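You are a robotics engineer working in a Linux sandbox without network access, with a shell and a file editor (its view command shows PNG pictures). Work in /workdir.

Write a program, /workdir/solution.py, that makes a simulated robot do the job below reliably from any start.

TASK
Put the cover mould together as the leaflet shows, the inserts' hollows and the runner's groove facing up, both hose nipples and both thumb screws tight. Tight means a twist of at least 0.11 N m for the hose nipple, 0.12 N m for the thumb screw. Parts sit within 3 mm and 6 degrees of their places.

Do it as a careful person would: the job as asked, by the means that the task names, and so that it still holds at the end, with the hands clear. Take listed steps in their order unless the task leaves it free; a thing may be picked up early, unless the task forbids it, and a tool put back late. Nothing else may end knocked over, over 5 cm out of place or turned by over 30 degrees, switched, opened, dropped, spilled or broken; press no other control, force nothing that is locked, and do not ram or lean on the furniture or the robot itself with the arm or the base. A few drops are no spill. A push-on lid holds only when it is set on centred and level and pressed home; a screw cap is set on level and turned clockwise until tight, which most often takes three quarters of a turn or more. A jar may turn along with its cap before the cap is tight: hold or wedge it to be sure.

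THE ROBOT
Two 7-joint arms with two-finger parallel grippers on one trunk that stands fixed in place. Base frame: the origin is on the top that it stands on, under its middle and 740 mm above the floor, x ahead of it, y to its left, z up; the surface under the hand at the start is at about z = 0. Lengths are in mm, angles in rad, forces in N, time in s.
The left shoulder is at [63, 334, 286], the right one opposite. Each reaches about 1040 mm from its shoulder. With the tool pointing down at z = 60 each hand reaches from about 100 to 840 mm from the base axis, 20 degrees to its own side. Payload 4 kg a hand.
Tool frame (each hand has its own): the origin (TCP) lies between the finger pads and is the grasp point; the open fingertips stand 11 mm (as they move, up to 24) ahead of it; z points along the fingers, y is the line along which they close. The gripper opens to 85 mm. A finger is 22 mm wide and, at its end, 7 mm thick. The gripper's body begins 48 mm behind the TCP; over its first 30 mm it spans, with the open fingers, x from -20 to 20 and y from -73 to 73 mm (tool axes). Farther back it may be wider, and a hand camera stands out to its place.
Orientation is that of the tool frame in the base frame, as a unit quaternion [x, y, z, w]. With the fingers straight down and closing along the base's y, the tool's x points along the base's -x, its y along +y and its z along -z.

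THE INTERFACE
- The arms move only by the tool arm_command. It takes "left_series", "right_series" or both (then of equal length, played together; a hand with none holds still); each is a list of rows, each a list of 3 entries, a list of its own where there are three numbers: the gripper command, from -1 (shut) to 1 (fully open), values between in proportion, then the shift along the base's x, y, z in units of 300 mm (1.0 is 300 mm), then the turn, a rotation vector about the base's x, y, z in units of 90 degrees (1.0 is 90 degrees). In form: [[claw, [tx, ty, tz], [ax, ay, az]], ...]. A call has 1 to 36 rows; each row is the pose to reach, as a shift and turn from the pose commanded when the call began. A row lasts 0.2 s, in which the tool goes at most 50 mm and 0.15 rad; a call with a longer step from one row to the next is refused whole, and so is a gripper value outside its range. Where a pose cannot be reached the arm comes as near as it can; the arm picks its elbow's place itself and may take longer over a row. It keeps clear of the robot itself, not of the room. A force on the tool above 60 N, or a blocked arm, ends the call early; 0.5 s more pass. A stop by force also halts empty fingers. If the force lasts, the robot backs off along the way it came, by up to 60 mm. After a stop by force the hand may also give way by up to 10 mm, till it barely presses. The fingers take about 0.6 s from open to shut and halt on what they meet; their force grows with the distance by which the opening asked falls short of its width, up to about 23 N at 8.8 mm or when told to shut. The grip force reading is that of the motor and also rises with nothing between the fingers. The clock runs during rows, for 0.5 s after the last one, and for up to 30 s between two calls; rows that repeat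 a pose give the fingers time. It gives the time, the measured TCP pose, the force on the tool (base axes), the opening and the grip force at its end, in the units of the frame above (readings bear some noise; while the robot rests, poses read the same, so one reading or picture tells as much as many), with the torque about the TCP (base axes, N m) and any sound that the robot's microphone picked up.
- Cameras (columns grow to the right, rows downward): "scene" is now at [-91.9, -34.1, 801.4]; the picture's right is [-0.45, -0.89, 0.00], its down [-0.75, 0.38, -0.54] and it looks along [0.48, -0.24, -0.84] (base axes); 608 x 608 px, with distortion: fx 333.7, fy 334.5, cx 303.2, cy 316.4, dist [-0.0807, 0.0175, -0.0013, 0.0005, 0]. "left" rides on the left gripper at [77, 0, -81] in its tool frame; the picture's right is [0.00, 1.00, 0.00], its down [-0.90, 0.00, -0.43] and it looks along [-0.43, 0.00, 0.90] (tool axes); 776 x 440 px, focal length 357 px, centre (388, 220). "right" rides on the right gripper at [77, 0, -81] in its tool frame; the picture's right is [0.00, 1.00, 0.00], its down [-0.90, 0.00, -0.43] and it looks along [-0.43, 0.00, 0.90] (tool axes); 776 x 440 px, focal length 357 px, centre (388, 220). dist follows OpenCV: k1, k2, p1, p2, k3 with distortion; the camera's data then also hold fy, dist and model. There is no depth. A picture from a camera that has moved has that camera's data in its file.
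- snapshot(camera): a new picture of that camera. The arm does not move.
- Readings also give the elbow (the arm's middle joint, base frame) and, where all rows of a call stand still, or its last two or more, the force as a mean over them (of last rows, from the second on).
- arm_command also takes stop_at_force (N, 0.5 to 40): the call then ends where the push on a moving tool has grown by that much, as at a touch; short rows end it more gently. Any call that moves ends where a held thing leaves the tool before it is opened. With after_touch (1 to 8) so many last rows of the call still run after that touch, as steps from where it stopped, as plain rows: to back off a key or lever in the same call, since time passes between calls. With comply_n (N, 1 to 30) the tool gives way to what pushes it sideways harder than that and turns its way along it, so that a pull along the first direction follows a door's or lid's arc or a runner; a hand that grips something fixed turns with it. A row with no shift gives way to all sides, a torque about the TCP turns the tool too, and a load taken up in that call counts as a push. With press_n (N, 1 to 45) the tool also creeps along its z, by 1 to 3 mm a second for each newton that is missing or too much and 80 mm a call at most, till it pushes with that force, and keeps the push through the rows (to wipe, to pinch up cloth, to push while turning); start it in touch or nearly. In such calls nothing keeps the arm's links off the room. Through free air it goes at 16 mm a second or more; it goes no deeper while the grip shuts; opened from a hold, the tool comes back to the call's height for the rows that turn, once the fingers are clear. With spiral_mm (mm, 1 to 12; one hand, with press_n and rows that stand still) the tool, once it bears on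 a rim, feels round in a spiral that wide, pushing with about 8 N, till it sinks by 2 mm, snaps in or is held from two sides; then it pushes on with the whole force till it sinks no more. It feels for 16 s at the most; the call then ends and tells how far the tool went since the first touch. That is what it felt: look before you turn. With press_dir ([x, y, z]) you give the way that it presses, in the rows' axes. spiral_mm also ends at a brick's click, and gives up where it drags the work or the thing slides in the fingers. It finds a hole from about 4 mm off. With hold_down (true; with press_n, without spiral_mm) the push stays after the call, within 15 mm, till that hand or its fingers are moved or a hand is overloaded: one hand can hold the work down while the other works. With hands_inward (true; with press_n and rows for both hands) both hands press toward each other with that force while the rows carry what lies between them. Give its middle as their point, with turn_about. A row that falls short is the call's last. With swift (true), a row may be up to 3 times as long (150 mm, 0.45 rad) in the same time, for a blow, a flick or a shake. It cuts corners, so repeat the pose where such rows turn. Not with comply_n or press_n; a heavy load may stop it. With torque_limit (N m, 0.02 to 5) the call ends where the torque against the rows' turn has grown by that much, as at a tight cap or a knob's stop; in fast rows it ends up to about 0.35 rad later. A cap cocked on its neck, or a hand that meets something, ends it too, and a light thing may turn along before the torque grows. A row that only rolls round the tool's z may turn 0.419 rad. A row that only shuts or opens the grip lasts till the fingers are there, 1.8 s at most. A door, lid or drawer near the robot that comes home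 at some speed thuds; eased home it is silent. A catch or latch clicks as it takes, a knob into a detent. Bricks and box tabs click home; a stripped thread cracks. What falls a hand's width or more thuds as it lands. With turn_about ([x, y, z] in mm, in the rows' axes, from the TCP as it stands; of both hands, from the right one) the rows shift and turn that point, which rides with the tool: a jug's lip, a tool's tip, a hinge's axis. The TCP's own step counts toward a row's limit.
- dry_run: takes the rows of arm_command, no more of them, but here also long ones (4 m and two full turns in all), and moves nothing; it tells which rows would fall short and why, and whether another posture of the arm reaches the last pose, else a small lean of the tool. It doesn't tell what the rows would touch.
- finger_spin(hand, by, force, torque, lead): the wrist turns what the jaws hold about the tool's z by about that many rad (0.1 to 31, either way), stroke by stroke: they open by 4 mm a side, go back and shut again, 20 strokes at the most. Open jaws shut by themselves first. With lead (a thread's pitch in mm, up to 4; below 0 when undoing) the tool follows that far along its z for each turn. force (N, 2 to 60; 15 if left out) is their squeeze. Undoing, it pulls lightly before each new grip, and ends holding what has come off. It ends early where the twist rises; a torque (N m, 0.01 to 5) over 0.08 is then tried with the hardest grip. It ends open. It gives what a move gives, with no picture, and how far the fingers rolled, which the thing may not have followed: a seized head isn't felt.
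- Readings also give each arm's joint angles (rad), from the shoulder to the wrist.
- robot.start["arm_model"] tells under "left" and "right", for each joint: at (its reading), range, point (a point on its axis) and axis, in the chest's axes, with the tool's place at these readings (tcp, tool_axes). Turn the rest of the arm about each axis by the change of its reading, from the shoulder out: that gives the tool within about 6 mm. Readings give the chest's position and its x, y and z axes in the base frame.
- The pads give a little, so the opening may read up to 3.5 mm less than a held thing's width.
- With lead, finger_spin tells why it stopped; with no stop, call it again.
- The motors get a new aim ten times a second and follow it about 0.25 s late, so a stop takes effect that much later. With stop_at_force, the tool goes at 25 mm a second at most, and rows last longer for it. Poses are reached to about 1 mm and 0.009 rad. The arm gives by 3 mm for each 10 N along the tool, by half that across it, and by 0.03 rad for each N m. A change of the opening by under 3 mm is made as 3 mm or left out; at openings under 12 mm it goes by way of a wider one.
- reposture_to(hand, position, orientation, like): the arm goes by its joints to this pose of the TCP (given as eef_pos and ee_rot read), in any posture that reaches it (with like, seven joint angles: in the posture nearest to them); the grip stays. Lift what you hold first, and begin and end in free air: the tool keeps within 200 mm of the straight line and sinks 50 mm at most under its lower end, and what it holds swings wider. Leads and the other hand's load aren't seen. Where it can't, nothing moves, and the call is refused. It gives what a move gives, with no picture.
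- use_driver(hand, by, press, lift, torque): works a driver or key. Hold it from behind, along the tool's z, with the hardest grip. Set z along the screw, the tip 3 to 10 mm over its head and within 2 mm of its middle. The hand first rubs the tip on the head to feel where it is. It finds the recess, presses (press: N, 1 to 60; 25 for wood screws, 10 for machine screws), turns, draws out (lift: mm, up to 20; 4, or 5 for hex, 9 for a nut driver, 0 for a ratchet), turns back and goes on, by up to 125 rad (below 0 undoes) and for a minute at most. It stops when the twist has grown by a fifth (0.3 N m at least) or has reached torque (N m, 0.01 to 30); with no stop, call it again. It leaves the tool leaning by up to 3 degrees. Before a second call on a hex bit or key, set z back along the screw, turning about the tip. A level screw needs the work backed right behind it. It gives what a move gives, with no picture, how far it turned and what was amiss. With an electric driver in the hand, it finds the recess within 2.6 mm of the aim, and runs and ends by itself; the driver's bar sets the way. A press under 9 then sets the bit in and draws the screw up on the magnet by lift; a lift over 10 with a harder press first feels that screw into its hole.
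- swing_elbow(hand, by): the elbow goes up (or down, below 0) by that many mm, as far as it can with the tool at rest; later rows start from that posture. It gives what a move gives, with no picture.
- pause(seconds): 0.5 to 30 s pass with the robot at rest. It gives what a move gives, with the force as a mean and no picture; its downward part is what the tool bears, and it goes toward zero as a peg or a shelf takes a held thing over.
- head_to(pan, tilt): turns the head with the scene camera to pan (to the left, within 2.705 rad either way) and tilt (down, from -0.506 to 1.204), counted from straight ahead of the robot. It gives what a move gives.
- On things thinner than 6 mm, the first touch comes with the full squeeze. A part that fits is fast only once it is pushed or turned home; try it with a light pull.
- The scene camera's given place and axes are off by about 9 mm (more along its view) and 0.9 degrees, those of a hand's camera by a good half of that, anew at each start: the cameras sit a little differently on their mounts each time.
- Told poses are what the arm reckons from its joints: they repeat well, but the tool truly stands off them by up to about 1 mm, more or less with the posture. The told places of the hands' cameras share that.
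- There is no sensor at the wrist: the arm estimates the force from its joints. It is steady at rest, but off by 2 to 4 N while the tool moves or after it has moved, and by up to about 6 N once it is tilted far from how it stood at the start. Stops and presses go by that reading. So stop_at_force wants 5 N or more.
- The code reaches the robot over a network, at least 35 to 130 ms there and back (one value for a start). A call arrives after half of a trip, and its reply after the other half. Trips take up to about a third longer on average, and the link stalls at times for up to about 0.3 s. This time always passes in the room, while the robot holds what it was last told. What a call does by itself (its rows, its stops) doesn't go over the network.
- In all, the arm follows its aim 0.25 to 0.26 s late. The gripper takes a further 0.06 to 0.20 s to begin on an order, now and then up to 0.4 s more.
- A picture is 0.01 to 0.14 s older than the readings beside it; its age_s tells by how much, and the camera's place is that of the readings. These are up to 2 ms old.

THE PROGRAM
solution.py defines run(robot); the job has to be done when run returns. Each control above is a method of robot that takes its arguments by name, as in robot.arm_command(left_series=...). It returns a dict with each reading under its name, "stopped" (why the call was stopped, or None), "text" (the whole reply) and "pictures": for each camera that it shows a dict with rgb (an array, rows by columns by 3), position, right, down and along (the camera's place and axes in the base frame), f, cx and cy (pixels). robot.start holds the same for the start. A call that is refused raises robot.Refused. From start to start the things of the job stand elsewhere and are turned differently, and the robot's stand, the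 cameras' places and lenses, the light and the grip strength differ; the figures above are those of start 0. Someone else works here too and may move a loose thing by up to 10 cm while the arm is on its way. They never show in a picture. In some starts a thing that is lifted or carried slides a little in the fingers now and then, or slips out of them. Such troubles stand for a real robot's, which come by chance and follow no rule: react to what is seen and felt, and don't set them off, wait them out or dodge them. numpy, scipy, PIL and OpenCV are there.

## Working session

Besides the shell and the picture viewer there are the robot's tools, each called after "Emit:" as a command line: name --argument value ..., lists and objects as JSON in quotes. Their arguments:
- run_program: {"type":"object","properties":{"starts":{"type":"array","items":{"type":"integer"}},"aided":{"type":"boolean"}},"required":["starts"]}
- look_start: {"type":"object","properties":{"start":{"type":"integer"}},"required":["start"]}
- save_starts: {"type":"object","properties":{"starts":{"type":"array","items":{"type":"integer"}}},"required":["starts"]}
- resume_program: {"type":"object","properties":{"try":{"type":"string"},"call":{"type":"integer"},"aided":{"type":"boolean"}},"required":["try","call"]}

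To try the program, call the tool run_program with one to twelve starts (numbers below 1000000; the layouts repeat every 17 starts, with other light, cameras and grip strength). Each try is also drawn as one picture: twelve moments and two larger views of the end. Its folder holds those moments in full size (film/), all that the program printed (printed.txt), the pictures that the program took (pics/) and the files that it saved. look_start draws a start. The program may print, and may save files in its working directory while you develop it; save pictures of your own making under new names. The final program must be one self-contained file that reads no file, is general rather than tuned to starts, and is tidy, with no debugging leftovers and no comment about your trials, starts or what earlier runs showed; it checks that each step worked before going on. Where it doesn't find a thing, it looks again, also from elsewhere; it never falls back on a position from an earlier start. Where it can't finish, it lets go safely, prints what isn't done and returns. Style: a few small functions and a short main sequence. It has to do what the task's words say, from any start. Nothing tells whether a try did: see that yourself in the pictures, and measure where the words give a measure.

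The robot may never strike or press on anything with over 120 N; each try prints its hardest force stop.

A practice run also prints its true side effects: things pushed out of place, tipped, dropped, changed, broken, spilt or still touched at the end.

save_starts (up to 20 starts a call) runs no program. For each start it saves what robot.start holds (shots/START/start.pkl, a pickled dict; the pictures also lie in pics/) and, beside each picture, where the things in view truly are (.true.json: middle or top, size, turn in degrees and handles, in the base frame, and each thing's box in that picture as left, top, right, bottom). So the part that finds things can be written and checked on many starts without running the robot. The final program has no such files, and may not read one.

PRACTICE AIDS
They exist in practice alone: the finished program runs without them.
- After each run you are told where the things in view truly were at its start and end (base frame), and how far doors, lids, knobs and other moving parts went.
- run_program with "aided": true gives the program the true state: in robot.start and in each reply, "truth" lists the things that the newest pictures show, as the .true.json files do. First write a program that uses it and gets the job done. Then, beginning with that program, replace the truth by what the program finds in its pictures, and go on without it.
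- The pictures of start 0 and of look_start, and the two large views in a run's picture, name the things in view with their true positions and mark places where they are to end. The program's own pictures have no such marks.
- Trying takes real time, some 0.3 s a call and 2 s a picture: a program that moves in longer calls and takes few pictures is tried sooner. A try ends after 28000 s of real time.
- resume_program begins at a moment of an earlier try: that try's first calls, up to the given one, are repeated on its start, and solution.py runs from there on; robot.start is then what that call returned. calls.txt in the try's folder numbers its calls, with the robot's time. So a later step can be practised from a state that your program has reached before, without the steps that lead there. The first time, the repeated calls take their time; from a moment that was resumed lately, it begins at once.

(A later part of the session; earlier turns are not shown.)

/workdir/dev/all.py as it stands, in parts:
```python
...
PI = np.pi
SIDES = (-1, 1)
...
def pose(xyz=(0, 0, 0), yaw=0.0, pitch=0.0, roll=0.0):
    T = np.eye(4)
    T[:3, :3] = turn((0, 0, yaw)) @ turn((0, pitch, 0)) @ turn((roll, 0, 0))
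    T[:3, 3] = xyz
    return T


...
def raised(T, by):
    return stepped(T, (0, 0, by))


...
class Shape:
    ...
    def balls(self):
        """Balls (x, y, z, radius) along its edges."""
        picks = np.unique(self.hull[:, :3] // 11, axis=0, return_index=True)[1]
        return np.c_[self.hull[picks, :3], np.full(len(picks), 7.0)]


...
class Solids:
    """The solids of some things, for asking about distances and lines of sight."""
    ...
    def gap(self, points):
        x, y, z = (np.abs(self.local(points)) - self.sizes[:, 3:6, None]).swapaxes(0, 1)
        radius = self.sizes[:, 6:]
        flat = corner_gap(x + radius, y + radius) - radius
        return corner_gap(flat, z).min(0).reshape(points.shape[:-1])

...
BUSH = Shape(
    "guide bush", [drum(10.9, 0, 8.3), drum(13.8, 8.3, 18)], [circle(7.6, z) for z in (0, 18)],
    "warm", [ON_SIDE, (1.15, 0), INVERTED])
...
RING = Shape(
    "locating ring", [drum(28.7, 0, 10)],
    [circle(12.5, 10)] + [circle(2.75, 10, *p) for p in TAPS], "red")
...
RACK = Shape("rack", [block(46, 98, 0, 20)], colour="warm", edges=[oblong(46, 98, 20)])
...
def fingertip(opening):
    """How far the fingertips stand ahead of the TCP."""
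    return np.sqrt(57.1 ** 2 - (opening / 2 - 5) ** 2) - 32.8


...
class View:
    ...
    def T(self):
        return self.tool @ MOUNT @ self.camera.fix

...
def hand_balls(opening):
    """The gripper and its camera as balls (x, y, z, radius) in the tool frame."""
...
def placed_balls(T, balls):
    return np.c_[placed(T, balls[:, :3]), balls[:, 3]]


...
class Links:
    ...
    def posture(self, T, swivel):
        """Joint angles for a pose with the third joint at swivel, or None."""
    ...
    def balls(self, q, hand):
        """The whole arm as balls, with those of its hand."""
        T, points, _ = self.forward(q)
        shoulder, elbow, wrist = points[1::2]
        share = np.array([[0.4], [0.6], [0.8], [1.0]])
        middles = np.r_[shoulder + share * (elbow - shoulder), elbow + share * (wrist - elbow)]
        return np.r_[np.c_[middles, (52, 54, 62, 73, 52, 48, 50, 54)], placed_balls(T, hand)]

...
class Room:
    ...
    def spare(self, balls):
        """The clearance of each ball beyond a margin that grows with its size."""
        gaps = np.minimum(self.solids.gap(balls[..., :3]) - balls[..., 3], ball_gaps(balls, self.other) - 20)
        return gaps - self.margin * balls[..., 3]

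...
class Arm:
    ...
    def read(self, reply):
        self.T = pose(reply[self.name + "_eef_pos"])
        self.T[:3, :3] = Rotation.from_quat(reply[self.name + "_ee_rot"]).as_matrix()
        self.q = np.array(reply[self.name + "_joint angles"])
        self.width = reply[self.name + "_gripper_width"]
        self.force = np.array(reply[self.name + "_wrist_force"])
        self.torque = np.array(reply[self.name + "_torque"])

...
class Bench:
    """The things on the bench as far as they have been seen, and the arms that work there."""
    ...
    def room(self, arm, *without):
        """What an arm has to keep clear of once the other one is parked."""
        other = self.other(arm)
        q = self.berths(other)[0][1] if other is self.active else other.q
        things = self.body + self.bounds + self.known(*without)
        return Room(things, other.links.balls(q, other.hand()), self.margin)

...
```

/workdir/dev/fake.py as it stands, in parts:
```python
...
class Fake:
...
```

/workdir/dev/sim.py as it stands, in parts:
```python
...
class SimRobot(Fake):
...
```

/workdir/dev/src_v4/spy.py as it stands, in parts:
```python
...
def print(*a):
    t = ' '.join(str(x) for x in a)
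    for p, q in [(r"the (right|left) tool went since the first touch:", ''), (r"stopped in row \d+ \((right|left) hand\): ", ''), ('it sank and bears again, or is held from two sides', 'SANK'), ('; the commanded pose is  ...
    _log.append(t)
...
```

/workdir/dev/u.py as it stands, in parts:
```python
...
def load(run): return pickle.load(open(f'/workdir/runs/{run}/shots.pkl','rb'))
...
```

```bash
cd /workdir/runs; cat ../dev/tr.sh; for r in 017_*; do echo "--- $r"; grep -h "Setback\|leant\|SLID\|spun\|calib\|^missing\|MISS\|Not done\|examined\|Traceback" $r/log.txt | cut -c1-190 | uniq -c | head -32; done
```

```text
for r in "$@"; do echo "## $r"; grep -v '^   ?\|^  host\|^  pre \|^  hand\|^  seat\|^  pressed\|^  spun\|^  inspect\|SANK\|finger_spin.*rolled\|^==\|^  turning\|^calib\|^robot time\|^missing \[\]\|^Not done' /workdir/runs/$r/log.txt | sed -z 's/\nTROUBLE/ @/g' | cut -c1-${W:-150} | tail -n +${F:-1} | head -${N:-25}; done
--- 017_start31
      1 calib right 5 [ 299.73 -219.84 0 ] -0.001 0.96 [-2.94 -0.98 0.7 0.37 0.04 -0.01]
      1 missing [] [] # 60
      1 MISS [-0.17 0.01 0.69 0 0 0 ] [ 1.11 0.71 -0.03 1.59 -0.04 1.04 -0.22]
      1 Setback: the held thing left the tool
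      1 MISS [ 0.47 0.12 1.3 0 0 0 ] [ 0.7 1.03 -0.04 0.88 0.03 1.24 1.42]
      1 Setback: the held thing left the tool
      1 calib left 5 [ 300.17 -219.08 0 ] 0.0018 0.93 [-3.41 2.19 -2.48 0.2 -0.1 -0.32]
      1   spun 20.04 0.2
      1   spun 20.2 0.2
      1 MISS [ 0.24 0.38 0.54 0.01 0 0 ] [ 0.31 0.58 -0.02 1.9 0.01 0.65 1.23]
      1 Setback: the held thing left the tool
      2   SLID
      1   spun 42.89 0.125
      1   examined thumb screw [ 0.62 0.17 5.59 0.32 -0.46 0 ] 0.83 []
      1   spun 43.32 0.125
--- 017_start33
      1 calib right 5 [ 200.2 -119.43 0 ] -0.0012 0.95 [-1.58 3. 3.82 0.53 0.99 0.03]
      1 missing [] [('guide bush', ([ 29., -409., 9.]), 0.42)] # 65
      1 calib left 5 [ 200.01 -119.97 0 ] -0.0003 0.88 [-3.9 2.29 7.12 0 -0.05 -0.02]
      1   spun 19.58 0.2
      1   spun 20.04 0.2
      1 Setback: the right hand met something on its way down
      1    #446 arm_command {} 3.3s ['the right forearm leant on something, up to 49 N', 'the arm was blocked (forearm on something outside)']
      1 MISS [ -0.9 -0.1 -61.6 0 0 -0.02] [-2.62 0.76 0.58 2.48 -0.6 0.96 0.46]
      1 Setback: the arm was blocked (forearm on something outside)
      1    #447 arm_command {} 1.5s ['the right forearm leant on something, up to 51 N', 'the arm was blocked (forearm on something outside)']
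      1 MISS [ -3.2 0.4 -60.1 -0.01 0.01 -0.01] [-2.62 0.76 0.61 2.48 -0.61 0.98 0.48]
      1 Setback: the arm was blocked (forearm on something outside)
      1    #448 arm_command {} 2.2s ['the right forearm leant on something, up to 14 N']
      4 Setback: the right arm has no clear way
      1 Not done: a guide bush is not in its place.
      1 Not done: a sprue bush is not in its place.
      1 Not done: a locating ring is not in its place.
      2 Not done: a thumb screw is not in its place.
--- 017_start35
      1 calib right 5 [300.17 -19.67 0 ] 0.0008 0.89 [-1.2 0.98 1.91 0.16 0.11 -0.4 ]
      1 missing [] [('thumb screw', ([ 194., -278., 15.]), 0.64), ('hose nipple', ([ 420., -344., 10.]), 0.6), ('cavity insert', ([314., 326., 15.]), 0.44)] # 58
      1 Setback: the grip on the cavity insert reads 0 mm
      1   SLID
      1 calib left 5 [299.65 -19.96 0 ] 0.0008 0.92 [ 7.13 -0.53 -2.04 0 0.07 0.46]
      1   spun 18.69 0.2
      1   SLID
      1   spun 20.04 0.2
      1   spun 42.07 0.125
      7 Setback: the grip on the thumb screw reads 18 mm
      1 Not done: a thumb screw is not in its place.
--- 017_start37
      1 calib right 5 [ 200.51 -470.02 0 ] 0.0008 0.83 [-1.83 -2.02 1.57 0.52 0.05 0.11]
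      1 missing [] [('cavity insert', ([ 120., -235., 15.]), 0.36), ('cavity insert', ([ 342., -144., 15.]), 0.39), ('cavity insert', ([ 68., -465., 15.]), 0.43)] # 66
      1 Setback: the cavity insert is no longer where it was
      1 Setback: there is no place to set the cavity insert down
      1   SLID
      1   spun 18.69 0.2
      1 calib left 5 [ 199.54 -469.88 0 ] 0.0002 0.84 [-1.19 -0.31 1.16 -0.61 0.35 0.09]
      1   spun 18.69 0.2
      1   SLID
      1   spun 32.6 0.2
      1   SLID
      1   spun 32.81 0.2
--- 017_start38
      1 calib right 5 [ 250.32 -519.9 0 ] 0.0012 0.95 [ 0.24 -1.15 -7.99 -0.11 0.1 0.52]
      1 missing [] [('cavity insert', ([ 60., -229., 15.]), 0.43)] # 66
      1 calib left 5 [ 250.12 -519.63 0 ] 0.0023 0.91 [ 3.84 -0.66 4.66 -0.04 0.03 0.02]
      1   spun 19.06 0.2
      1   spun 18.69 0.2
      1   SLID
      1   spun 31.91 0.2
      1   spun 32.76 0.2
--- 017_start40
      1 calib right 5 [ 299.64 -469.68 0 ] 0.0024 0.93 [ 1.82 2.35 2.33 0.59 -0.17 0.15]
      1 missing [] [('cavity insert', ([ 408., -213., 15.]), 0.61)] # 75
      1 Setback: reposture_to was refused: it found no way there; nothing moved
      1 Setback: the cavity insert is no longer where it was
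      1 calib left 5 [ 300.04 -469.87 0 ] 0.0 0.94 [ 5.67 5.51 2.76 0.21 0.33 -0.5 ]
      1 MISS [-0.35 0.88 -9.8 0 0 0 ] [ 1.19 1.27 -0.02 0.5 -0.27 0.82 0.5 ]
      1 Setback: the left hand fell short
      1 Setback: there is no place to set the cavity insert down
      1   spun 19.06 0.2
      1   spun 18.69 0.2
      1   spun 32.1 0.2
      1   spun 32.52 0.2
--- 017_start43
      1 calib right 5 [299.8 -19.99 0 ] 0.0008 0.93 [-1.75 0.29 9.39 0.1 -0.09 0.3 ]
      1 missing [] [] # 58
      1 calib left 5 [300.44 -19.83 0 ] 0.0002 0.86 [ 1.45 -3.29 -8.04 0.64 -0.15 0.48]
      2   spun 20.04 0.2
      1 MISS [-0.51 -0.37 0.2 0 0 0 ] [-0.06 0.65 -0.01 1.69 0.01 0.8 -0.09]
      1 Setback: the held thing left the tool
      1   spun 42.47 0.125
      1 Setback: reposture_to was refused: it found no way there; nothing moved
      1   spun 42.43 0.125
```

```bash
cd /workdir/dev; cat cc.py; python cc.py 017_start33 432 452 | cut -c1-220; grep -n "thumb screw" ../runs/017_start35/log.txt | cut -c1-200 | head -30
```

```text
# cc.py run a b : calls in brief
import pickle,sys,numpy as np
np.set_printoptions(precision=1,suppress=True,linewidth=200)
last={}
for n,c,k,r in pickle.load(open(f'/workdir/runs/{sys.argv[1]}/calls.pkl','rb')):
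    h='left' if 'left_series' in k or k.get('hand')=='left' else 'right'; p=np.array(r[h+'_eef_pos']); rows=k.get(h+'_series')
    if int(sys.argv[2])<=n<=int(sys.argv[3]):
        d=np.array(rows[-1][1])*300 if rows else 0
        print(n,h[0],c[:3],len(rows or []),[a[:6] for a in k if a in('press_n','spiral_mm','stop_at_force')],'t%.1f'%(r['t']-last['t']),'d',d,'at',p,'err',p-last[h+'_eef_pos']-d if rows else '','F',np.array(r[h+'_wrist_force']),r[h+'_gripper_width'],(r['stopped'] or '')[:40])
    last=r
432 r arm 3 [] t1.1 d [ 0.  0. 48.] at [ 241.9 -183.1  120.4] err [-0.2 -0.2 -2. ] F [ 0.   0.2 -4.8] 36.1 
434 r arm 2 [] t31.1 d [0. 0. 0.] at [ 241.8 -183.3  119.9] err [-0.1 -0.2 -0.5] F [-0.1  0.2 -5.1] 36.1 
435 r rep 0 [] t2.5 d 0 at [ 242.2 -262.5  191.2] err  F [-1.3 -0.1 -1.9] 36.1 
436 r rep 0 [] t2.6 d 0 at [ 232.1 -306.2  277.1] err  F [ 1.6  2.5 -3.3] 36.1 
437 r rep 0 [] t2.5 d 0 at [ 219.  -333.   373.3] err  F [ 0.5  1.2 -4.6] 36.1 
438 r rep 0 [] t2.6 d 0 at [ 183.  -428.5  473.2] err  F [-0.7 -1.1 -5.3] 36.1 
439 r rep 0 [] t2.5 d 0 at [  91.4 -438.   574.1] err  F [-2.6 -2.7 -2.5] 36.1 
440 r rep 0 [] t2.9 d 0 at [-192.9 -384.5  436.7] err  F [ 2.4 -4.1 -2.3] 36.1 
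441 r rep 0 [] t5.4 d 0 at [ -62.3 -402.3   46. ] err  F [-1.2 -2.1 -2.3] 36.1 
442 r rep 0 [] t1.8 d 0 at [  13.3 -407.8   78.5] err  F [-3.  -2.6 -1.8] 36.1 
443 r arm 3 [] t0.7 d [3.5 1.7 3.2] at [  13.  -407.8   78.5] err [-3.8 -1.7 -3.2] F [-2.9 -2.6 -1.8] 36.1 
445 r arm 6 ['stop_a'] t1.0 d [  2.6   1.3 -45. ] at [  13.9 -407.9   75.4] err [-1.7 -1.4 41.9] F [-2.2 -2.  -0.5] 36.1 
446 r arm 8 [] t3.3 d [ 0.   0.  64.6] at [  13.  -408.    78.4] err [ -0.9  -0.1 -61.6] F [ 0.5 -1.9 -2.6] 36.1 stopped in row 5 (right hand): the arm w
447 r arm 8 [] t1.5 d [ 0.   0.  61.6] at [   9.8 -407.6   79.9] err [ -3.2   0.4 -60.1] F [ 0.9 -2.6 -1.8] 36.1 stopped in row 4 (right hand): the arm w
448 r arm 8 [] t2.2 d [ 0.   0.  60.1] at [   9.8 -408.1  139.2] err [ 0.  -0.5 -0.8] F [-0.8 -1.7 -3. ] 36.1 
449 r arm 2 [] t3.8 d [0. 0. 0.] at [   9.9 -408.1  139.2] err [0.1 0.  0. ] F [-0.5 -1.8 -2.7] 36.1 
450 r rep 0 [] t3.0 d 0 at [ -31.2 -456.2  245.6] err  F [-1.8 -1.3 -2.9] 36.1 
451 r rep 0 [] t3.0 d 0 at [  -8.1 -440.9  366.5] err  F [-2.5 -1.7 -4.5] 36.1 
452 r rep 0 [] t3.0 d 0 at [ 190.3 -415.7  335.7] err  F [-2.3 -1.4 -2.7] 36.1 
4:   ? [ 198. -281.] 243 [('thumb screw', 0.36), ('sprue bush', 0.23), ('cavity insert', 0.09)]
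5:   ? [ 198. -281.] 255 [('thumb screw', 0.37), ('sprue bush', 0.22), ('cavity insert', 0.07)]
10:   ? [ 197. -277.] 231 [('thumb screw', 0.31), ('sprue bush', 0.18)]
19:   ? [265. 470.] 523 [('sprue bush', 0.27), ('thumb screw', 0.21), ('cavity insert', 0.16)]
20:   ? [266. 501.] 527 [('thumb screw', 0.26), ('cavity insert', 0.24), ('sprue bush', 0.2)]
23:   ? [456. 185.] 965 [('cavity insert', 0.48), ('thumb screw', 0.2), ('sprue bush', 0.19)]
24:   ? [456. 185.] 946 [('cavity insert', 0.49), ('thumb screw', 0.18), ('sprue bush', 0.18)]
26:   ? [427. 155.] 106 [('thumb screw', 0.26), ('sprue bush', 0.24)]
27:   ? [ 198. -281.] 243 [('thumb screw*', 0.64), ('thumb screw*', 0.4), ('thumb screw', 0.36)]
36:   ? [265. 470.] 523 [('sprue bush*', 0.36), ('thumb screw*', 0.36), ('sprue bush*', 0.32)]
37:   ? [266. 501.] 527 [('sprue bush*', 0.35), ('sprue bush*', 0.31), ('thumb screw', 0.26)]
38:   ? [436. 466.] 342 [('sprue bush*', 0.33), ('thumb screw*', 0.3), ('sprue bush*', 0.29)]
42:missing [] [('thumb screw', ([ 194., -278., 15.]), 0.64), ('hose nipple', ([ 420., -344., 10.]), 0.6), ('cavity insert', ([314., 326., 15.]), 0.44)] # 58
228:== thumb screw right [109.99 -55.66 15. ] 1.0 lean 0.00 w 18.2 # 552
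244:=> thumb screw right [ 193.88 -278.49 15. ] -1.0 lean 2.54 w 10.5 # 629
246:Setback: the grip on the thumb screw reads 18 mm
248:   ? [ 199. -278.] 237 [('thumb screw', 0.32)]
249:   ? [ 193. -279.] 228 [('thumb screw', 0.26)]
250:   ? [ 200. -278.] 209 [('thumb screw*', 0.76), ('thumb screw*', 0.36), ('thumb screw', 0.24)]
251:  found thumb screw [ 193.78 -278.53 15. ] [0 0 -1.] 0.76 []
256:=> thumb screw right [ 193.78 -278.53 15. ] -1.0 lean 2.54 w 10.5 # 665
258:Setback: the grip on the thumb screw reads 18 mm
260:   ? [ 200. -279.] 210 [('thumb screw', 0.29)]
261:   ? [ 199. -279.] 237 [('thumb screw', 0.27)]
262:   ? [ 194. -280.] 227 [('thumb screw', 0.27)]
263:   ? [ 200. -279.] 210 [('thumb screw*', 0.74), ('thumb screw*', 0.35), ('thumb screw', 0.29)]
264:  found thumb screw [ 194.1 -278.96 15. ] [ 0 0 -1.] 0.74 []
269:=> thumb screw right [ 194.1 -278.96 15. ] -1.0 lean 2.54 w 10.5 # 701
271:Setback: the grip on the thumb screw reads 18 mm
273:   ? [ 199. -279.] 239 [('thumb screw', 0.27)]
```

```bash
cd /workdir/runs; grep -v "^   ?" 017_start37/log.txt | sed -n 3,48p | cut -c1-170; echo; grep -v "^   ?\|^  inspect" 017_start40/log.txt | sed -n 24,52p | cut -c1-170
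```

```text
== runner bar right [ 261.85 -161.21 15. ] 1.0 lean 0.20 w 14 # 66
  pre [ 0.37 -0.18 0 0 0 -0.54] 0.67
  hand (([ 0.07, 0 , 0 ]), 0.65) (([-0.7 , 0.65, -0.76]), 0.83) 14.0 [(([0.61, 0.46, 0.66]), 0)]
  host [-0.31 -0.18 -0.05] 0.79 358
  pressed {} [-0.52 0 0.47 0.29 0.24 0.18] [ 1.1 -0.4 6.6] 14.0
  host [-0.42 -0.01 -0.03] 0.75 369
  seat 0.0 [-0.18 0.04 0.11] 0.77 [([200.0, -470.0, 27.0], -90.0, 0)]
== cavity insert right [ 341.76 -144.17 15. ] 1.0 lean 0.10 w 20 # 83
  pre [ 0.37 0.65 0 0 0 0.4 ] 0.57
  hand (([ 0.36, 0 , 0 ]), 0.81) (([ 0.5 , -0.3 , 0.01]), 0.86) 20.0 [(([0.88, 0.12, 0.97]), 0)]
  host [-0.42 -0.07 0.01] 0.86 140
  pressed {} [-0.13 -0.4 0.63 -0.05 0 0.15] [-1.1 0.1 3.7] 20.0
  host [-0.19 -0.24 -0.04] 0.74 157
  seat 0.0 [ 0.1 -0.77 0.34] 0.74 [([181.0, -517.0, 27.0], -90.0, 0)]
== cavity insert right [ 313.64 -256.74 15. ] 1.0 lean 0.45 w 20 # 101
  pre [ 0.51 0.65 0 0 0 -0.22] 0.65
  hand (([-0.54, 0 , 0 ]), 0.81) (([-0.36, -0.21, 0.08]), 0.81) 20.0 [(([-0.24, -0.14, 0.14]), 1)]
  host [0 -0.29 0.07] 0.62 102
  pressed {} [-0.11 0.36 0.57 0.13 -0.16 0.11] [ 1.1 -0.6 6. ] 20.0
  host [-0.11 -0.13 0.02] 0.68 132
  seat 0.0 [-0.08 0.1 0.29] 0.82 [([181.0, -423.0, 27.0], -90.0, 0)]
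== cavity insert right [ 120.32 -235.34 15. ] 1.0 lean 0.60 w 20 # 119
  pre [-0.27 1.72 0 0 0 1.59] 0.0
Setback: the cavity insert is no longer where it was
TROUBLE [ 129.2 -234.4 93.2] 34.4 # 125
  comb cavity insert [ 177.68 -168.67 15.3 ] [ 0.01 -0.03 1. ] 0.67 425 425 [([177.0, -169.0, 15.0], -170.0, 0)]
  found cavity insert [ 177.68 -168.67 15.3 ] [ 0.01 -0.03 1. ] 0.67 [([177.0, -169.0, 15.0], -170.0, 0)]
  inspect runner bar 0.5 0.64 268
  inspect cavity insert 0.6 0.61 282
  inspect cavity insert 0.1 0.50 275
== cavity insert right [ 177.68 -168.67 15.3 ] 1.0 lean 0.30 w 20 # 151
  pre [-0.12 -0.32 -0.01 0.02 0.01 -0.77] 0.68
  hand (([-0.51, 0 , 0 ]), 0.64) (([-0.32, 0.14, 0.44]), 0.82) 20.0 [(([-0.74, -0.11, 0.69]), 1)]
  host [-0.47 -0.02 0.07] 0.84 189
  pressed {} [ 0.53 -0.23 0.4 0.47 -0.3 0.16] [-1.2 0.5 6.9] 20.0
  host [-0.08 -0.19 0.03] 0.82 232
  seat 0.0 [0.1 0.1 0.2] 0.76 [([219.0, -517.0, 27.0], 90.0, 0)]
=> cavity insert right [ 68.32 -465.05 15. ] -1.0 lean 2.14 w 72 # 169
  pre [ 0.4 0.34 0 0 0 0.33] 0.43
Setback: there is no place to set the cavity insert down
TROUBLE [ 58.7 -468.7 66.3] 72.0 # 176
   #182 arm_command {'stop_at_force': 5} 2.3s ["TOUCH"]
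  comb cavity insert [ 341.16 -231.86 20.85] [-0.14 0.12 0.98] 0.61 387 387 [([340.0, -231.0, 15.0], 135.0, 0)]
  found cavity insert [ 341.16 -231.86 20.85] [-0.14 0.12 0.98] 0.61 [([340.0, -231.0, 15.0], 135.0, 0)]
  inspect runner bar 0.5 0.69 253
  inspect cavity insert 0.3 0.71 280

missing [] [('cavity insert', ([ 408., -213., 15.]), 0.61)] # 75
== runner bar right [ 217.03 -206.48 15. ] 1.0 lean 0.20 w 14 # 75
  pre [-0.52 0.69 0 0 0 0.26] 0.87
  hand (([-0.3, 0 , 0 ]), 0.77) (([-0.65, 0.95, -1.24]), 0.82) 14.1 [(([ 0.5 , -0.33, 0 ]), 1)]
  host [ 0.18 -0.39 0 ] 0.9 427
  pressed {} [-0.3 -0.29 0.46 -0.21 -0.09 0.04] [-1.7 -0.7 7.9] 14.1
  host [ 0.34 -0.21 0.03] 0.96 488
  seat 0.0 [ 0.34 -0.14 -0.09] 0.87 [([300.0, -470.0, 27.0], 90.0, 0)]
== cavity insert right [ 330.23 -235.87 15. ] 1.0 lean 0.00 w 20 # 92
  pre [-0.46 0.02 0 0 0 -0.35] 0.91
  hand (([-0.19, 0 , 0 ]), 0.9) (([-0.11, -0.12, -0.32]), 0.9) 20.1 [(([-0.44, 0.3 , 0.1 ]), 0)]
  host [ 0.57 -0.01 -0.09] 0.97 148
  pressed {} [-0.15 -0.45 0.4 0.08 0.08 -0.07] [-1.7 -0.2 5.1] 20.1
  host [ 0.17 0.2 -0.04] 0.97 218
  seat 0.0 [-0.17 -0.31 -0.11] 0.85 [([281.0, -517.0, 27.0], -90.0, 0)]
== cavity insert right [ 190.21 -327.15 15. ] 1.0 lean 0.80 w 20 # 109
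  pre [ 0.6 -0.85 0 0 0 0.26] 0.57
Setback: reposture_to was refused: it found no way there; nothing moved
TROUBLE [ 193.4 -340.3 92. ] 20.1 # 118
   #124 arm_command {'stop_at_force': 5} 2.3s ["TOUCH"]
  found cavity insert [ 298.88 -150.77 15. ] [0 0 1.] 0.68 [([299.0, -151.0, 15.0], 90.0, 0)]
== cavity insert right [ 298.88 -150.77 15. ] 1.0 lean 0.10 w 20 # 153
  pre [-7.49 7.57 0 0 0 1.9 ] 0.0
Setback: the cavity insert is no longer where it was
TROUBLE [ 298.7 -148.4 92.2] 34.6 # 158
  comb cavity insert [ 204.06 -143.83 16.05] [ 0.02 0 1. ] 0.73 396 396 [([205.0, -144.0, 15.0], 78.0, 0)]
  found cavity insert [ 204.06 -143.83 16.05] [ 0.02 0 1. ] 0.73 [([205.0, -144.0, 15.0], 78.0, 0)]
== cavity insert right [ 204.06 -143.83 16.05] 1.0 lean 0.10 w 20 # 184
  pre [-0.34 -0.44 0.01 0 0 -0.04] 0.75
```

```bash
cd /workdir/runs; grep -v "^   ?\|^  inspect" 017_start40/log.txt | sed -n 58,80p | cut -c1-170; cd ../dev; cat c9.py; python - <<'E'
from u import *
import glob
for r in sorted(glob.glob('/workdir/runs/01[37]_*')):
    r=r.split('/')[-1]; out={}
    for p in load(r)[:16]:
        for t in p.get('truth') or []:
            if t['tilt']>5: out[t['name'],tuple(t['centre'])]=t['tilt']
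    print(r,out)
E
python c9.py 017_start35 193 -280 15 620 665
```

```text
== cavity insert left [ 120.35 -165.15 15. ] 1.0 lean 0.60 w 20 # 202
calib left 5 [ 300.04 -469.87 0 ] 0.0 0.94 [ 5.67 5.51 2.76 0.21 0.33 -0.5 ]
  pre [ 0.85 -0.35 0 0 0 0.16] 0.72
  hand (([ 0.18, 0 , 0 ]), 0.77) (([ 0.54, -0.91, 0.39]), 0.95) 20.1 [(([ 0.35, -0.29, -0.26]), 0)]
  host [ 0.04 0.17 -0.02] 0.98 154
  pressed {} [ 0.38 -0.69 0.13 -0.42 -0.04 0.03] [-2.2 4.1 5.5] 20.1
MISS [-0.35 0.88 -9.8 0 0 0 ] [ 1.19 1.27 -0.02 0.5 -0.27 0.82 0.5 ]
Setback: the left hand fell short
TROUBLE [ 318.8 -507.8 95.9] 28.5 # 246
=> cavity insert left [ 407.76 -212.77 15. ] -1.0 lean 2.14 w 72 # 273
  pre [ 0.34 0.11 0 0 0 0.11] 0.91
Setback: there is no place to set the cavity insert down
TROUBLE [ 398.7 -211.4 67. ] 71.8 # 284
  found cavity insert [ 399.84 -249.95 15. ] [ 0 0 1.] 0.81 [([400.0, -250.0, 15.0], 135.0, 0)]
== cavity insert right [ 399.84 -249.95 15. ] 1.0 lean 0.00 w 20 # 322
  pre [-0.57 0.82 0 0 0 0.11] 0.83
  hand (([ 0.63, 0 , 0 ]), 0.97) (([ 0.5 , 0.12, -0.34]), 0.97) 20.1 [(([ 1.13, -0.21, 0.1 ]), 0)]
  host [-0.26 -0.32 -0.07] 0.95 103
  pressed {} [ 0.33 -0.25 0.6 0.16 0 0 ] [-3. -0.4 5.1] 20.1
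  host [-0.3 0.08 -0.02] 0.84 143
  seat 0.0 [ 0.51 0.38 0 ] 0.73 [([319.0, -423.0, 27.0], 90.0, 0)]
== hose nipple right [ 509.08 -796.66 20. ] 1.0 lean 0.00 w 22.2 # 338
  pre [-0.3 0.62 0 0 0 0 ] 0.83
from h import *
run=sys.argv[1]; p=np.array([float(a) for a in sys.argv[2:5]]); a,b=int(sys.argv[5]),int(sys.argv[6]); ims=[];lab=[]
for v,s in states(run,list(range(a,b))):
    u=v.project(p)
    if (abs(u-v.size/2)<v.size/2).all(): ims.append(zoom(v.rgb.clip(0,255).astype('u1'),*u,50,3)); lab.append((v.n,int(norm(v.eye-p))))
grid(ims[:10],cols=5,labels=lab)
013_start26 {}
013_start27 {}
013_start28 {}
013_start29 {}
013_start30 {}
013_start31 {}
013_start32 {}
013_start33 {}
017_start31 {}
017_start33 {}
017_start35 {('thumb screw', (194.0, -279.0, 15.0)): 180, ('hose nipple', (420.0, -343.0, 10.0)): 107}
017_start37 {('purple plug', (169.0, 601.0, 6.0)): 90, ('yellow plug', (169.0, -36.0, 6.0)): 90, ('yellow plug', (169.0, -4.0, 6.0)): 90, ('white plug', (169.0, 29.0, 6.0)): 90, ('purple plug', (169.0, 569.0, 6.0)): 90}Traceback (most recent call last):
  File "<stdin>", line 7, in <module>
KeyError: 'tilt'
```

View /workdir/view/m.png

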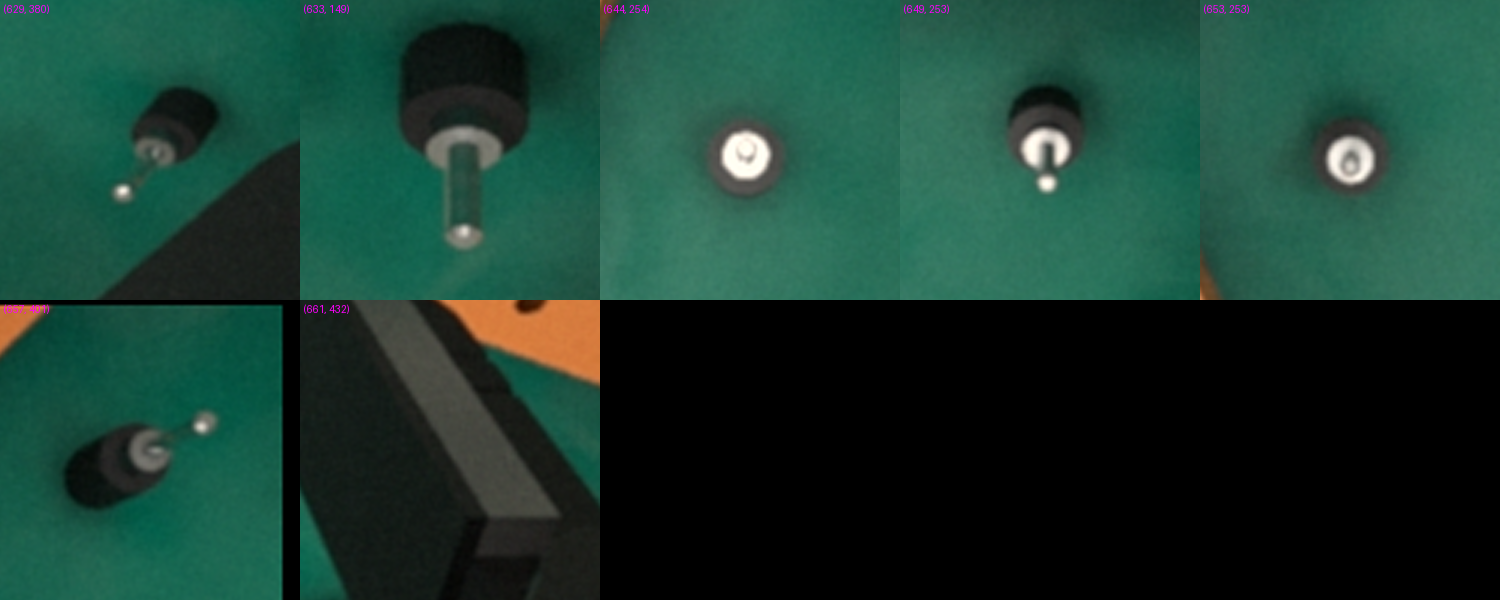

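```bash
cd /workdir/dev; ls ../runs | tr '\n' ' '; python - <<'E'
from u import *
import glob,json,os,collections
N={'runner bar':1,'cavity insert':4,'hose nipple':2,'guide bush':4,'sprue bush':1,'locating ring':1,'thumb screw':2}
L=collections.defaultdict(dict)
def add(s,t,src):
    if t['name'] in N:
        D=L[s]; k=next((k for k in D if k[0]==t['name'] and np.hypot(k[1]-t['centre'][0],k[2]-t['centre'][1])<12),(t['name'],*t['centre'][:2]))
        D.setdefault(k,set()).add((round(t.get('tilt',0)/5)*5,src))
for f in glob.glob('/workdir/shots/*/pics/*.true.json'):
    s=int(f.split('/')[3])
    for t in json.load(open(f))['things']: add(s%17,t,s)
for r in sorted(glob.glob('/workdir/runs/*/shots.pkl')):
    r=r.split('/')[-2]; s=int(r.split('start')[1].split('_')[0]); P=load(r)
    if len(P)>20 and (not os.path.exists(f'/workdir/runs/{r}/start.pkl') or pickle.load(open(f'/workdir/runs/{r}/start.pkl','rb'))['t']<1):
        for p in P[:14]:
            for t in p.get('truth') or []: add(s%17,t,s)
for s in range(17):
    D=L[s]; print(s,sorted({x[1] for v in D.values() for x in v}),'unseen',[n for n in N if sum(k[0]==n for k in D)<N[n]],[(k,sorted(v)) for k,v in D.items() if max(v)[0]>5])
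E
```

```text
002_start7 003_start7 004_start7 005_start0 005_start1 005_start16 005_start2 005_start3 005_start4 005_start5 005_start8 005_start9 006_start0 006_start7 007_start0 007_start10 007_start12 007_start7 008_start10 008_start7 009_start10 009_start17 009_start18 009_start19 009_start20 009_start21 009_start22 009_start23 009_start24 009_start25 010_start19 011_start10 011_start20 011_start21 011_start22 013_start26 013_start27 013_start28 013_start29 013_start30 013_start31 013_start32 013_start33 014_start31 015_start31 016_start16 017_start31 017_start33 017_start35 017_start37 017_start38 017_start40 017_start43 0 [0] unseen [] [(('cavity insert', 331.0, -268.0), [(90, 0)])]
1 [1, 18, 35] unseen [] [(('thumb screw', 194.0, -279.0), [(180, 35)]), (('hose nipple', 420.0, -343.0), [(105, 35)])]
2 [2, 19] unseen ['hose nipple', 'thumb screw'] []
3 [3, 20, 37] unseen [] []
4 [4, 21, 38] unseen [] []
5 [5, 22] unseen ['hose nipple', 'thumb screw'] []
6 [6, 40] unseen ['thumb screw'] []
7 [7, 24] unseen ['hose nipple', 'thumb screw'] []
8 [8] unseen ['guide bush', 'thumb screw'] []
9 [9, 26, 43] unseen [] []
10 [10, 27] unseen ['thumb screw'] []
11 [11, 28] unseen ['hose nipple', 'thumb screw'] []
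12 [12, 29] unseen ['thumb screw'] []
13 [13, 30] unseen ['hose nipple', 'thumb screw'] []
14 [14, 31] unseen ['hose nipple', 'thumb screw'] []
15 [15, 32] unseen ['thumb screw'] []
16 [16, 33] unseen ['thumb screw'] []
```

```bash
cd /workdir/runs; for r in 007* 008* 009* 013* 017*; do f=$r/log.txt; [ -f $f ] || f=$r/printed.txt; s=${r#*start}; echo "L$((s%17)) $r $(grep -c '^==' $f) | $(grep -h '^missing' $f | head -1 | cut -c1-150 | sed 's/array//g;s/  */ /g') | $(grep -h '^=>' $f | head -2 | cut -c4-55 | tr '\n' ';')"; done | sort -V; grep -h "^== thumb\|^== hose" 009_start18/*.txt 017_start35/log.txt
```

```text
L0 007_start0 24 | missing ['stand', 'guide pillar'] [([-299.87, -413.07]), ([-299.87, 722.93]), ([436.13, 218.93]), ([244.13, 10.93])] | 
L0 009_start17 0 |  | 
L1 009_start18 39 | missing [] [('thumb screw', ([ 194., -279., 15.]), 0.55), ('hose nipple', ([ 420., -344., 10.]), 0.58), ('stand', ([ 455., -150., 12.]), 0.44)] # 41 | 
L1 017_start35 20 | missing [] [('thumb screw', ([ 194., -278., 15.]), 0.64), ('hose nipple', ([ 420., -344., 10.]), 0.6), ('cavity insert', ([314., 326., 15.]), 0.44)] # | hose nipple right [ 419.95 -343.72 10.17] -0.3 lean ;thumb screw right [ 193.88 -278.49 15. ] -1.0 lean 2;
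L2 009_start19 35 | missing [] [] # 40 | 
L3 009_start20 0 |  | 
L3 017_start37 21 | missing [] [('cavity insert', ([ 120., -235., 15.]), 0.36), ('cavity insert', ([ 342., -144., 15.]), 0.39), ('cavity insert', ([ 68., -465., 15.]), 0. | cavity insert right [ 68.32 -465.05 15. ] -1.0 lean ;
L4 009_start21 0 |  | 
L4 017_start38 20 | missing [] [('cavity insert', ([ 60., -229., 15.]), 0.43)] # 66 | cavity insert left [ 59.93 -229.08 15. ] 1.0 lean 0.;
L5 009_start22 0 |  | 
L6 009_start23 0 |  | 
L6 017_start40 22 | missing [] [('cavity insert', ([ 408., -213., 15.]), 0.61)] # 75 | cavity insert left [ 407.76 -212.77 15. ] -1.0 lean ;
L7 007_start7 7 | missing ['guide bush'] [([-300.11, -415.95]), ([-300.11, 996.05]), ([435.89, 20.05]), ([243.89, -3.95])] | 
L7 008_start7 4 | missing ['guide bush'] | 
L7 009_start24 39 | missing [] [('stand', ([ 455., -148., 12.]), 0.44)] # 42 | 
L8 009_start25 0 |  | 
L9 013_start26 22 | missing [] [('cavity insert', ([177., 35., 15.]), 0.4), ('stand', ([ 455., -150., 12.]), 0.45), ('cavity insert', ([580., 267., 15.]), 0.41), ('thumb  | guide pillar right [ 344.65 -100.02 42.99] 1.0 lean ;guide pillar right [ 346.66 -104.73 42.73] 1.0 lean ;
L9 017_start43 22 | missing [] [] # 58 | 
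L10 007_start10 7 | missing ['cavity insert'] [([-299.06, -415.96]), ([-299.06, 1008.04]), ([432.94, 20.04]), ([244.94, -3.96])] | 
L10 008_start10 8 | missing ['cavity insert'] | 
L10 009_start10 36 | missing [] [] # 40 | 
L10 013_start27 19 | missing ['stand'] [] # 48 | guide pillar left [252.21 -99.24 43.06] 1.0 lean 0.8;guide pillar left [343.36 -99.63 42.72] 1.0 lean 0.3;
L11 013_start28 24 | missing ['guide pillar'] [('hose nipple', ([ 491., -284., 10.]), 0.4), ('cavity insert', ([218., 224., 15.]), 0.42), ('cavity insert', ([160., 135., 1 | hose nipple right [ 490.85 -283.53 10.17] -0.3 lean ;
L12 007_start12 20 | missing [] [([-298.77, -419.72]), ([-298.77, 724.28]), ([437.23, 220.28]), ([249.23, -3.72])] | 
L12 013_start29 5 | missing ['top plate', 'stand', 'runner bar', 'hose nipple', 'guide pillar', 'sprue bush', 'thumb screw'] [('rack', ([ 287., -476., 10.]), 0.38), ('loc | runner bar right [257.38 232.9 7. ] 0.0 lean 1.57 w ;runner bar right [255.04 232.84 7. ] -0.0 lean 1.57 ;
L13 013_start30 3 | missing [] [('stand', ([ 455., -150., 12.]), 0.42)] # 48 | 
L14 013_start31 21 | missing [] [] # 41 | 
L14 017_start31 23 | missing [] [] # 60 | 
L15 013_start32 0 |  | 
L16 013_start33 7 | missing [] [('stand', ([ 355., -250., 12.]), 0.44)] # 43 | runner bar left [ 192.41 -103.2 43.84] 0.1 lean 1.51;runner bar left [ 180.44 -164.1 55.34] -0.9 lean 2.5;
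L16 017_start33 20 | missing [] [('guide bush', ([ 29., -409., 9.]), 0.42)] # 65 | 
== hose nipple right [ 474.22 -196.82 20. ] lean 0.00 w 21.2 # 402
== hose nipple right [ 475.49 -197.28 20. ] lean 0.00 w 21.2 # 424
== thumb screw right [112.14 -55.36 14.85] lean 0.00 w 17.8 # 764
== hose nipple right [ 474.26 -197.03 20. ] 1.0 lean 0.00 w 22.2 # 199
== hose nipple left [160.93 20.09 11.77] 0.0 lean 1.00 w 22.2 # 280
== thumb screw right [109.99 -55.66 15. ] 1.0 lean 0.00 w 18.2 # 552
```

```bash
cd /workdir/dev; export OMP_NUM_THREADS=1; cat > c11.py <<'E'
from h import *
run=sys.argv[1]; b=Bench(Fake(int(run.split('start')[1])%17,S))
for n,c,k,r in pickle.load(open(f'/workdir/runs/{run}/calls.pkl','rb')):
    if int(sys.argv[2])<=n<=int(sys.argv[3]):
        a=b.arms['left_series' in k or k.get('hand')=='left']; a.read(r); B=a.balls(); g=Solids(b.body[1:]).gap(B[:,:3])-B[:,3]
        print(n,a.name[0],c[:3],a.T[:3,3].round(),'z',a.T[:3,2],'q',a.q,'like',np.array(k['like'])-a.q if 'like' in k and abs(k['like']-a.q).max()>.03 else '','gap',g.argmin(),g.min().round())
E
python c11.py 017_start33 440 449; grep -n "^44[3-6]" ../runs/017_start33/calls.txt | cut -c1-300; echo; python c11.py 017_start40 115 120; grep -B3 -A3 "refused" ../runs/017_start43/log.txt | cut -c1-150; grep -i "refus" ../runs/017_start4[03]/calls.txt | cut -c1-400; sed -n 115,120p ../runs/017_start40/calls.txt | cut -c1-400
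```

```text
440 r rep [-193. -384.  437.] z [ 0.02 -0.55 -0.84] q [-2.74 -0.13  0.72  1.7  -0.46  1.73 -1.63] like [-0.1   0.01 -0.08 -0.   -0.01  0.01  0.02] gap 0 61.0
441 r rep [ -62. -402.   46.] z [ 0.58 -0.08 -0.81] q [-2.73  0.71  0.34  2.34 -0.47  0.82 -0.01] like  gap 0 31.0
442 r rep [  13. -408.   78.] z [ 0.7  -0.15 -0.7 ] q [-2.72  0.73  0.42  2.47 -0.54  0.9   0.34] like  gap 36 6.0
443 r arm [  13. -408.   78.] z [ 0.7  -0.15 -0.7 ] q [-2.72  0.73  0.42  2.47 -0.54  0.9   0.34] like  gap 36 7.0
445 r arm [  14. -408.   75.] z [ 0.7  -0.15 -0.7 ] q [-2.72  0.74  0.42  2.48 -0.55  0.89  0.35] like  gap 36 5.0
446 r arm [  13. -408.   78.] z [ 0.7  -0.17 -0.7 ] q [-2.62  0.76  0.58  2.48 -0.6   0.96  0.46] like  gap 36 5.0
447 r arm [  10. -408.   80.] z [ 0.69 -0.18 -0.7 ] q [-2.62  0.76  0.61  2.48 -0.61  0.98  0.48] like  gap 36 7.0
448 r arm [  10. -408.  139.] z [ 0.69 -0.18 -0.7 ] q [-2.52  0.54  0.72  2.45 -0.44  1.16  0.3 ] like  gap 37 4.0
449 r arm [  10. -408.  139.] z [ 0.69 -0.18 -0.7 ] q [-2.52  0.54  0.72  2.45 -0.44  1.16  0.3 ] like  gap 37 4.0
443:443 1095.2 s arm_command
444:444 1095.3 s snapshot
445:445 1096.2 s arm_command
446:446 1099.5 s arm_command

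115 r arm [ 194. -340.   44.] z [-0.14  0.7  -0.7 ] q [-1.39  0.96 -0.64  2.37  0.16  0.65  2.38] like  gap 0 28.0
116 r arm [ 193. -340.   92.] z [-0.14  0.7  -0.7 ] q [-1.46  0.83 -0.76  2.37  0.08  0.8   2.38] like  gap 0 29.0
117 r arm [ 193. -340.   92.] z [-0.14  0.7  -0.7 ] q [-1.46  0.83 -0.76  2.37  0.08  0.79  2.38] like  gap 0 29.0
119 r arm [ 193. -341.  139.] z [-0.14  0.7  -0.7 ] q [-1.54  0.69 -0.87  2.34 -0.    0.95  2.4 ] like  gap 26 32.0
120 r rep [ 215. -328.  101.] z [-0.62  0.32 -0.72] q [-0.58  0.71 -0.42  2.14  0.05  1.09  0.76] like  gap 0 32.0
  seat 0.0 [ 0.78 -0.72 0 ] 0.71 []
== thumb screw right [ 209.55 -424.72 15. ] 1.0 lean 1.00 w 18.2 # 584
  pre [ 0.69 0.81 0 0 0 0 ] 0.72
Setback: reposture_to was refused: it found no way there; nothing moved
TROUBLE [ 212.6 -407.5 199.5] 18.1 # 594
   #601 arm_command {'stop_at_force': 5} 2.3s ["TOUCH"]
  found thumb screw [439.08 -17.62 15. ] [ 0 0 1.] 0.86 []
115 300.4 s arm_command
116 301.6 s arm_command
117 304.6 s arm_command
118 306.9 s arm_command
119 312.5 s reposture_to
120 318.1 s reposture_to
```

```bash
cd /workdir/dev; export OMP_NUM_THREADS=1; cat > q7.py <<'E'
import sys
sys.argv=sys.argv[:1]
from sim import *
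import sim; sim.RB=RB=SimRobot(16)
b=Bench(RB); b.base=RB.base; b.bounds=RB.bounds; b.loose=[t for t in RB.W if t.shape in(BUSH,RACK,RING)]
part=min(b.loose,key=lambda t:norm(t.middle-(29,-409,9))); arm=b.arms[0]; b.active=b.arms[1]; room=b.room(arm,part); sh=part.shape; room.margin=0
out=[]
for lean,yaw,(op,aside),shift,z in product((.6,.8,.9,1,1.1,1.2),np.arange(0,6.28,.06545),((34.6,0),(85,25),(85,-25),(60,13),(60,-13)),(6,0,-5),(0,)):
  for s in SIDES:
        z=8+1.2+(11-shift)*np.sin(lean)-3
        tool=pose(part.T[:3,3])@pose((0,0,min(z,13)),yaw,PI+s*lean)@pose((s*shift,aside,-fingertip(27.6)))
        hand=hand_balls(op)
        if room.spare(placed_balls(tool,hand)).min()<0: continue
        for sw in np.arange(-1.2,1.3,.2).round(1):
            qs=[arm.links.posture(t,sw) for t in(tool,raised(tool,48))]
            if all(q is not None and q[3]<2.45 and abs(q[0])<2.4 for q in qs):
                sp=np.min([room.spare(arm.links.balls(q,hh)) for q in qs for hh in(hand,hand_balls(27.6))],0); big=np.where(arm.links.balls(qs[0],hand)[:,3]>10,sp,99); out.append((round(big.min(),1),int(big.argmin()),round(sp.min(),1),s*lean,round(yaw,2),op,aside,shift,sw,qs[0]))
out.sort(key=lambda o:-o[0])
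for o in out[:8]+[o for o in out if o[6]==0][:4]+[o for o in out if abs(o[3])<=1 and abs(o[8])<.9][:8]: print(*o)
E
python q7.py
```

```text
8.4 25 7.8 1.2 2.75 85 25 -5 1.0 [ 2.35  1.63 -1.    2.14  0.62  1.18  1.91]
7.0 25 5.1 1.2 2.75 85 25 -5 1.2 [ 2.24  1.83 -1.2   2.14  0.77  1.38  1.67]
6.9 25 6.9 1.2 2.75 85 25 0 1.0 [ 2.35  1.61 -1.    2.15  0.61  1.17  1.91]
5.5 25 4.5 1.2 2.75 85 25 0 1.2 [ 2.25  1.81 -1.2   2.15  0.76  1.36  1.67]
5.4 25 4.7 1.2 2.81 60 13 -5 1.2 [ 2.27  1.83 -1.2   2.14  0.77  1.42  1.69]
5.3 25 5.3 1.2 2.75 85 25 6 1.0 [ 2.35  1.6  -1.    2.16  0.6   1.16  1.91]
4.8 25 4.8 1.1 2.75 85 25 -5 1.2 [ 2.27  1.73 -1.2   2.22  0.79  1.28  1.64]
4.4 25 3.9 1.2 2.88 34.6 0 0 1.2 [ 2.3   1.81 -1.2   2.14  0.76  1.45  1.7 ]
4.4 25 3.9 1.2 2.88 34.6 0 0 1.2 [ 2.3   1.81 -1.2   2.14  0.76  1.45  1.7 ]
2.8 25 2.8 1.2 2.88 34.6 0 6 1.2 [ 2.3   1.8  -1.2   2.15  0.75  1.43  1.7 ]
2.4 25 2.4 1.2 2.81 34.6 0 0 1.0 [ 2.34  1.61 -1.    2.16  0.64  1.24  1.93]
0.9 25 0.9 1.2 2.81 34.6 0 6 1.0 [ 2.34  1.6  -1.    2.17  0.64  1.23  1.93]
-18.8 7 -18.8 1 5.96 34.6 0 -5 -0.6 [-0.16  1.18  0.6   2.33 -0.32  0.76 -2.39]
-20.0 7 -20.0 1 5.96 34.6 0 -5 -0.8 [-0.02  1.29  0.8   2.33 -0.54  0.86 -2.1 ]
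-20.6 7 -20.6 0.9 6.02 85 -25 -5 -0.6 [-0.22  1.1   0.6   2.4  -0.24  0.62 -2.38]
-21.8 7 -21.8 0.9 6.02 85 -25 -5 -0.8 [-0.08  1.2   0.8   2.4  -0.51  0.7  -2.05]
-24.6 7 -24.6 1 6.02 85 -25 0 -0.6 [-0.19  1.17  0.6   2.33 -0.22  0.72 -2.42]
-25.3 7 -25.3 1 6.02 85 -25 -5 -0.6 [-0.18  1.18  0.6   2.32 -0.24  0.72 -2.41]
-25.4 7 -25.4 0.9 5.96 60 -13 -5 -0.6 [-0.24  1.09  0.6   2.39 -0.28  0.64 -2.37]
-25.8 7 -25.8 1 6.02 85 -25 0 -0.8 [-0.05  1.28  0.8   2.33 -0.47  0.8  -2.1 ]
```

```bash
cd /workdir/dev; export OMP_NUM_THREADS=1; sed -i 's/abs(q\[0\])<2.4/0<q[0]<2.75/; s/((34.6,0),(85,25),(85,-25),(60,13),(60,-13))/((34.6,0),)/; s/^for o in out\[:8\].*/for l in(.6,.8,.9,1,1.1): [print(*o) for o in [o for o in out if abs(o[3])==l][:6:2]]/' q7.py; python q7.py; cat c2.py
```

```text
-7.6 9 -7.6 0.9 2.81 34.6 0 -5 0.6 [ 2.67  1.09 -0.6   2.38  0.32  0.69  2.38]
-9.0 9 -9.0 0.9 2.81 34.6 0 0 0.6 [ 2.68  1.08 -0.6   2.39  0.31  0.68  2.38]
-10.2 9 -10.2 0.9 2.81 34.6 0 0 0.8 [ 2.54  1.18 -0.8   2.39  0.54  0.77  2.09]
-0.3 9 -0.3 1 2.81 34.6 0 -5 0.6 [ 2.64  1.18 -0.6   2.3   0.31  0.79  2.41]
-2.3 9 -2.3 1 2.81 34.6 0 0 0.6 [ 2.65  1.16 -0.6   2.32  0.3   0.79  2.41]
-3.6 9 -3.6 1 2.81 34.6 0 0 0.8 [ 2.51  1.27 -0.8   2.32  0.51  0.88  2.13]
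3.3 25 3.3 1.1 2.81 34.6 0 0 0.6 [ 2.63  1.25 -0.6   2.24  0.29  0.89  2.43]
1.5 25 1.5 1.1 2.81 34.6 0 6 0.6 [ 2.63  1.24 -0.6   2.25  0.28  0.89  2.43]
0.2 25 0.2 1.1 2.81 34.6 0 6 0.8 [ 2.49  1.35 -0.8   2.25  0.49  0.98  2.16]
from h import *
import glob,os
tot=0
for d in sorted(glob.glob('/workdir/runs/0[01][9013]*')):
    if not os.path.exists(d+'/start.pkl'): continue
    C=pickle.load(open(d+'/calls.pkl','rb')); st=pickle.load(open(d+'/start.pkl','rb')); prev=st
    Ls={h:Links(st['arm_model'][h],st['chest position']) for h in('left','right')}
    for L in Ls.values(): L.excess=lambda q,*a:0*q
    for n,c,k,r in C:
        h='left' if 'left_series' in k else 'right'
        if c=='arm_command' and len(k)==1 and len(k[h+'_series'])>2 and 'held' not in (r['stopped'] or ''):
            T=pose(prev[h+'_eef_pos']); T[:3,:3]=Rotation.from_quat(prev[h+'_ee_rot']).as_matrix()
            P=[stepped(T,np.r_[np.array(x[1])*300,np.array(x[2])*np.pi/2]) for x in k[h+'_series']]
            path=Ls[h].follow(np.array(prev[h+'_joint angles']),P); tot+=1
            q=np.array(r[h+'_joint angles'])
            if not path or abs(path[-1][2]-q[2])>.08: print(d[-11:],n,h[0],len(P),np.array(prev[h+'_joint angles']),'->',q,path and round(path[-1][2],2),P[-1][:3,3].round())
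        prev=r
print(tot)
```

```bash
cd /workdir/dev; export OMP_NUM_THREADS=1; sed -i "s/0\[01\]\[9013\]\*/017*/; s/>.08: print/>.05: print/" c2.py; python c2.py | cut -c1-170 | head -50
```

```text
017_start33 446 r 8 [-2.72  0.74  0.42  2.48 -0.55  0.89  0.35] -> [-2.62  0.76  0.58  2.48 -0.6   0.96  0.46] 0.51 [  14. -408.  140.]
017_start33 447 r 8 [-2.62  0.76  0.58  2.48 -0.6   0.96  0.46] -> [-2.62  0.76  0.61  2.48 -0.61  0.98  0.48] 0.69 [  13. -408.  140.]
017_start37 65 r 10 [-0.16  0.1  -0.1   2.12 -0.29  1.27  2.56] -> [-0.11  0.35  0.06  1.78 -0.4   1.28  2.3 ] -0.02 [ 415. -271.  234.]
017_start37 100 r 3 [-1.08  0.43 -0.01  2.46 -0.13  0.34  2.78] -> [-1.12  0.27 -0.05  2.41 -0.07  0.55  2.7 ] 0.02 [ 181. -520.  105.]
017_start38 465 r 4 [-0.59  0.07  0.11  2.23 -0.26  0.9  -1.23] -> [-0.7   0.23  0.    2.35 -0.34  0.63 -1.12] 0.09 [ 294. -446.  126.]
017_start40 70 r 13 [ 0.1   0.02 -0.07  2.21 -0.24  1.29  2.69] -> [-0.03  0.18  0.19  2.02 -0.41  1.23  2.38] 0.14 [ 335. -271.  234.]
1495
```

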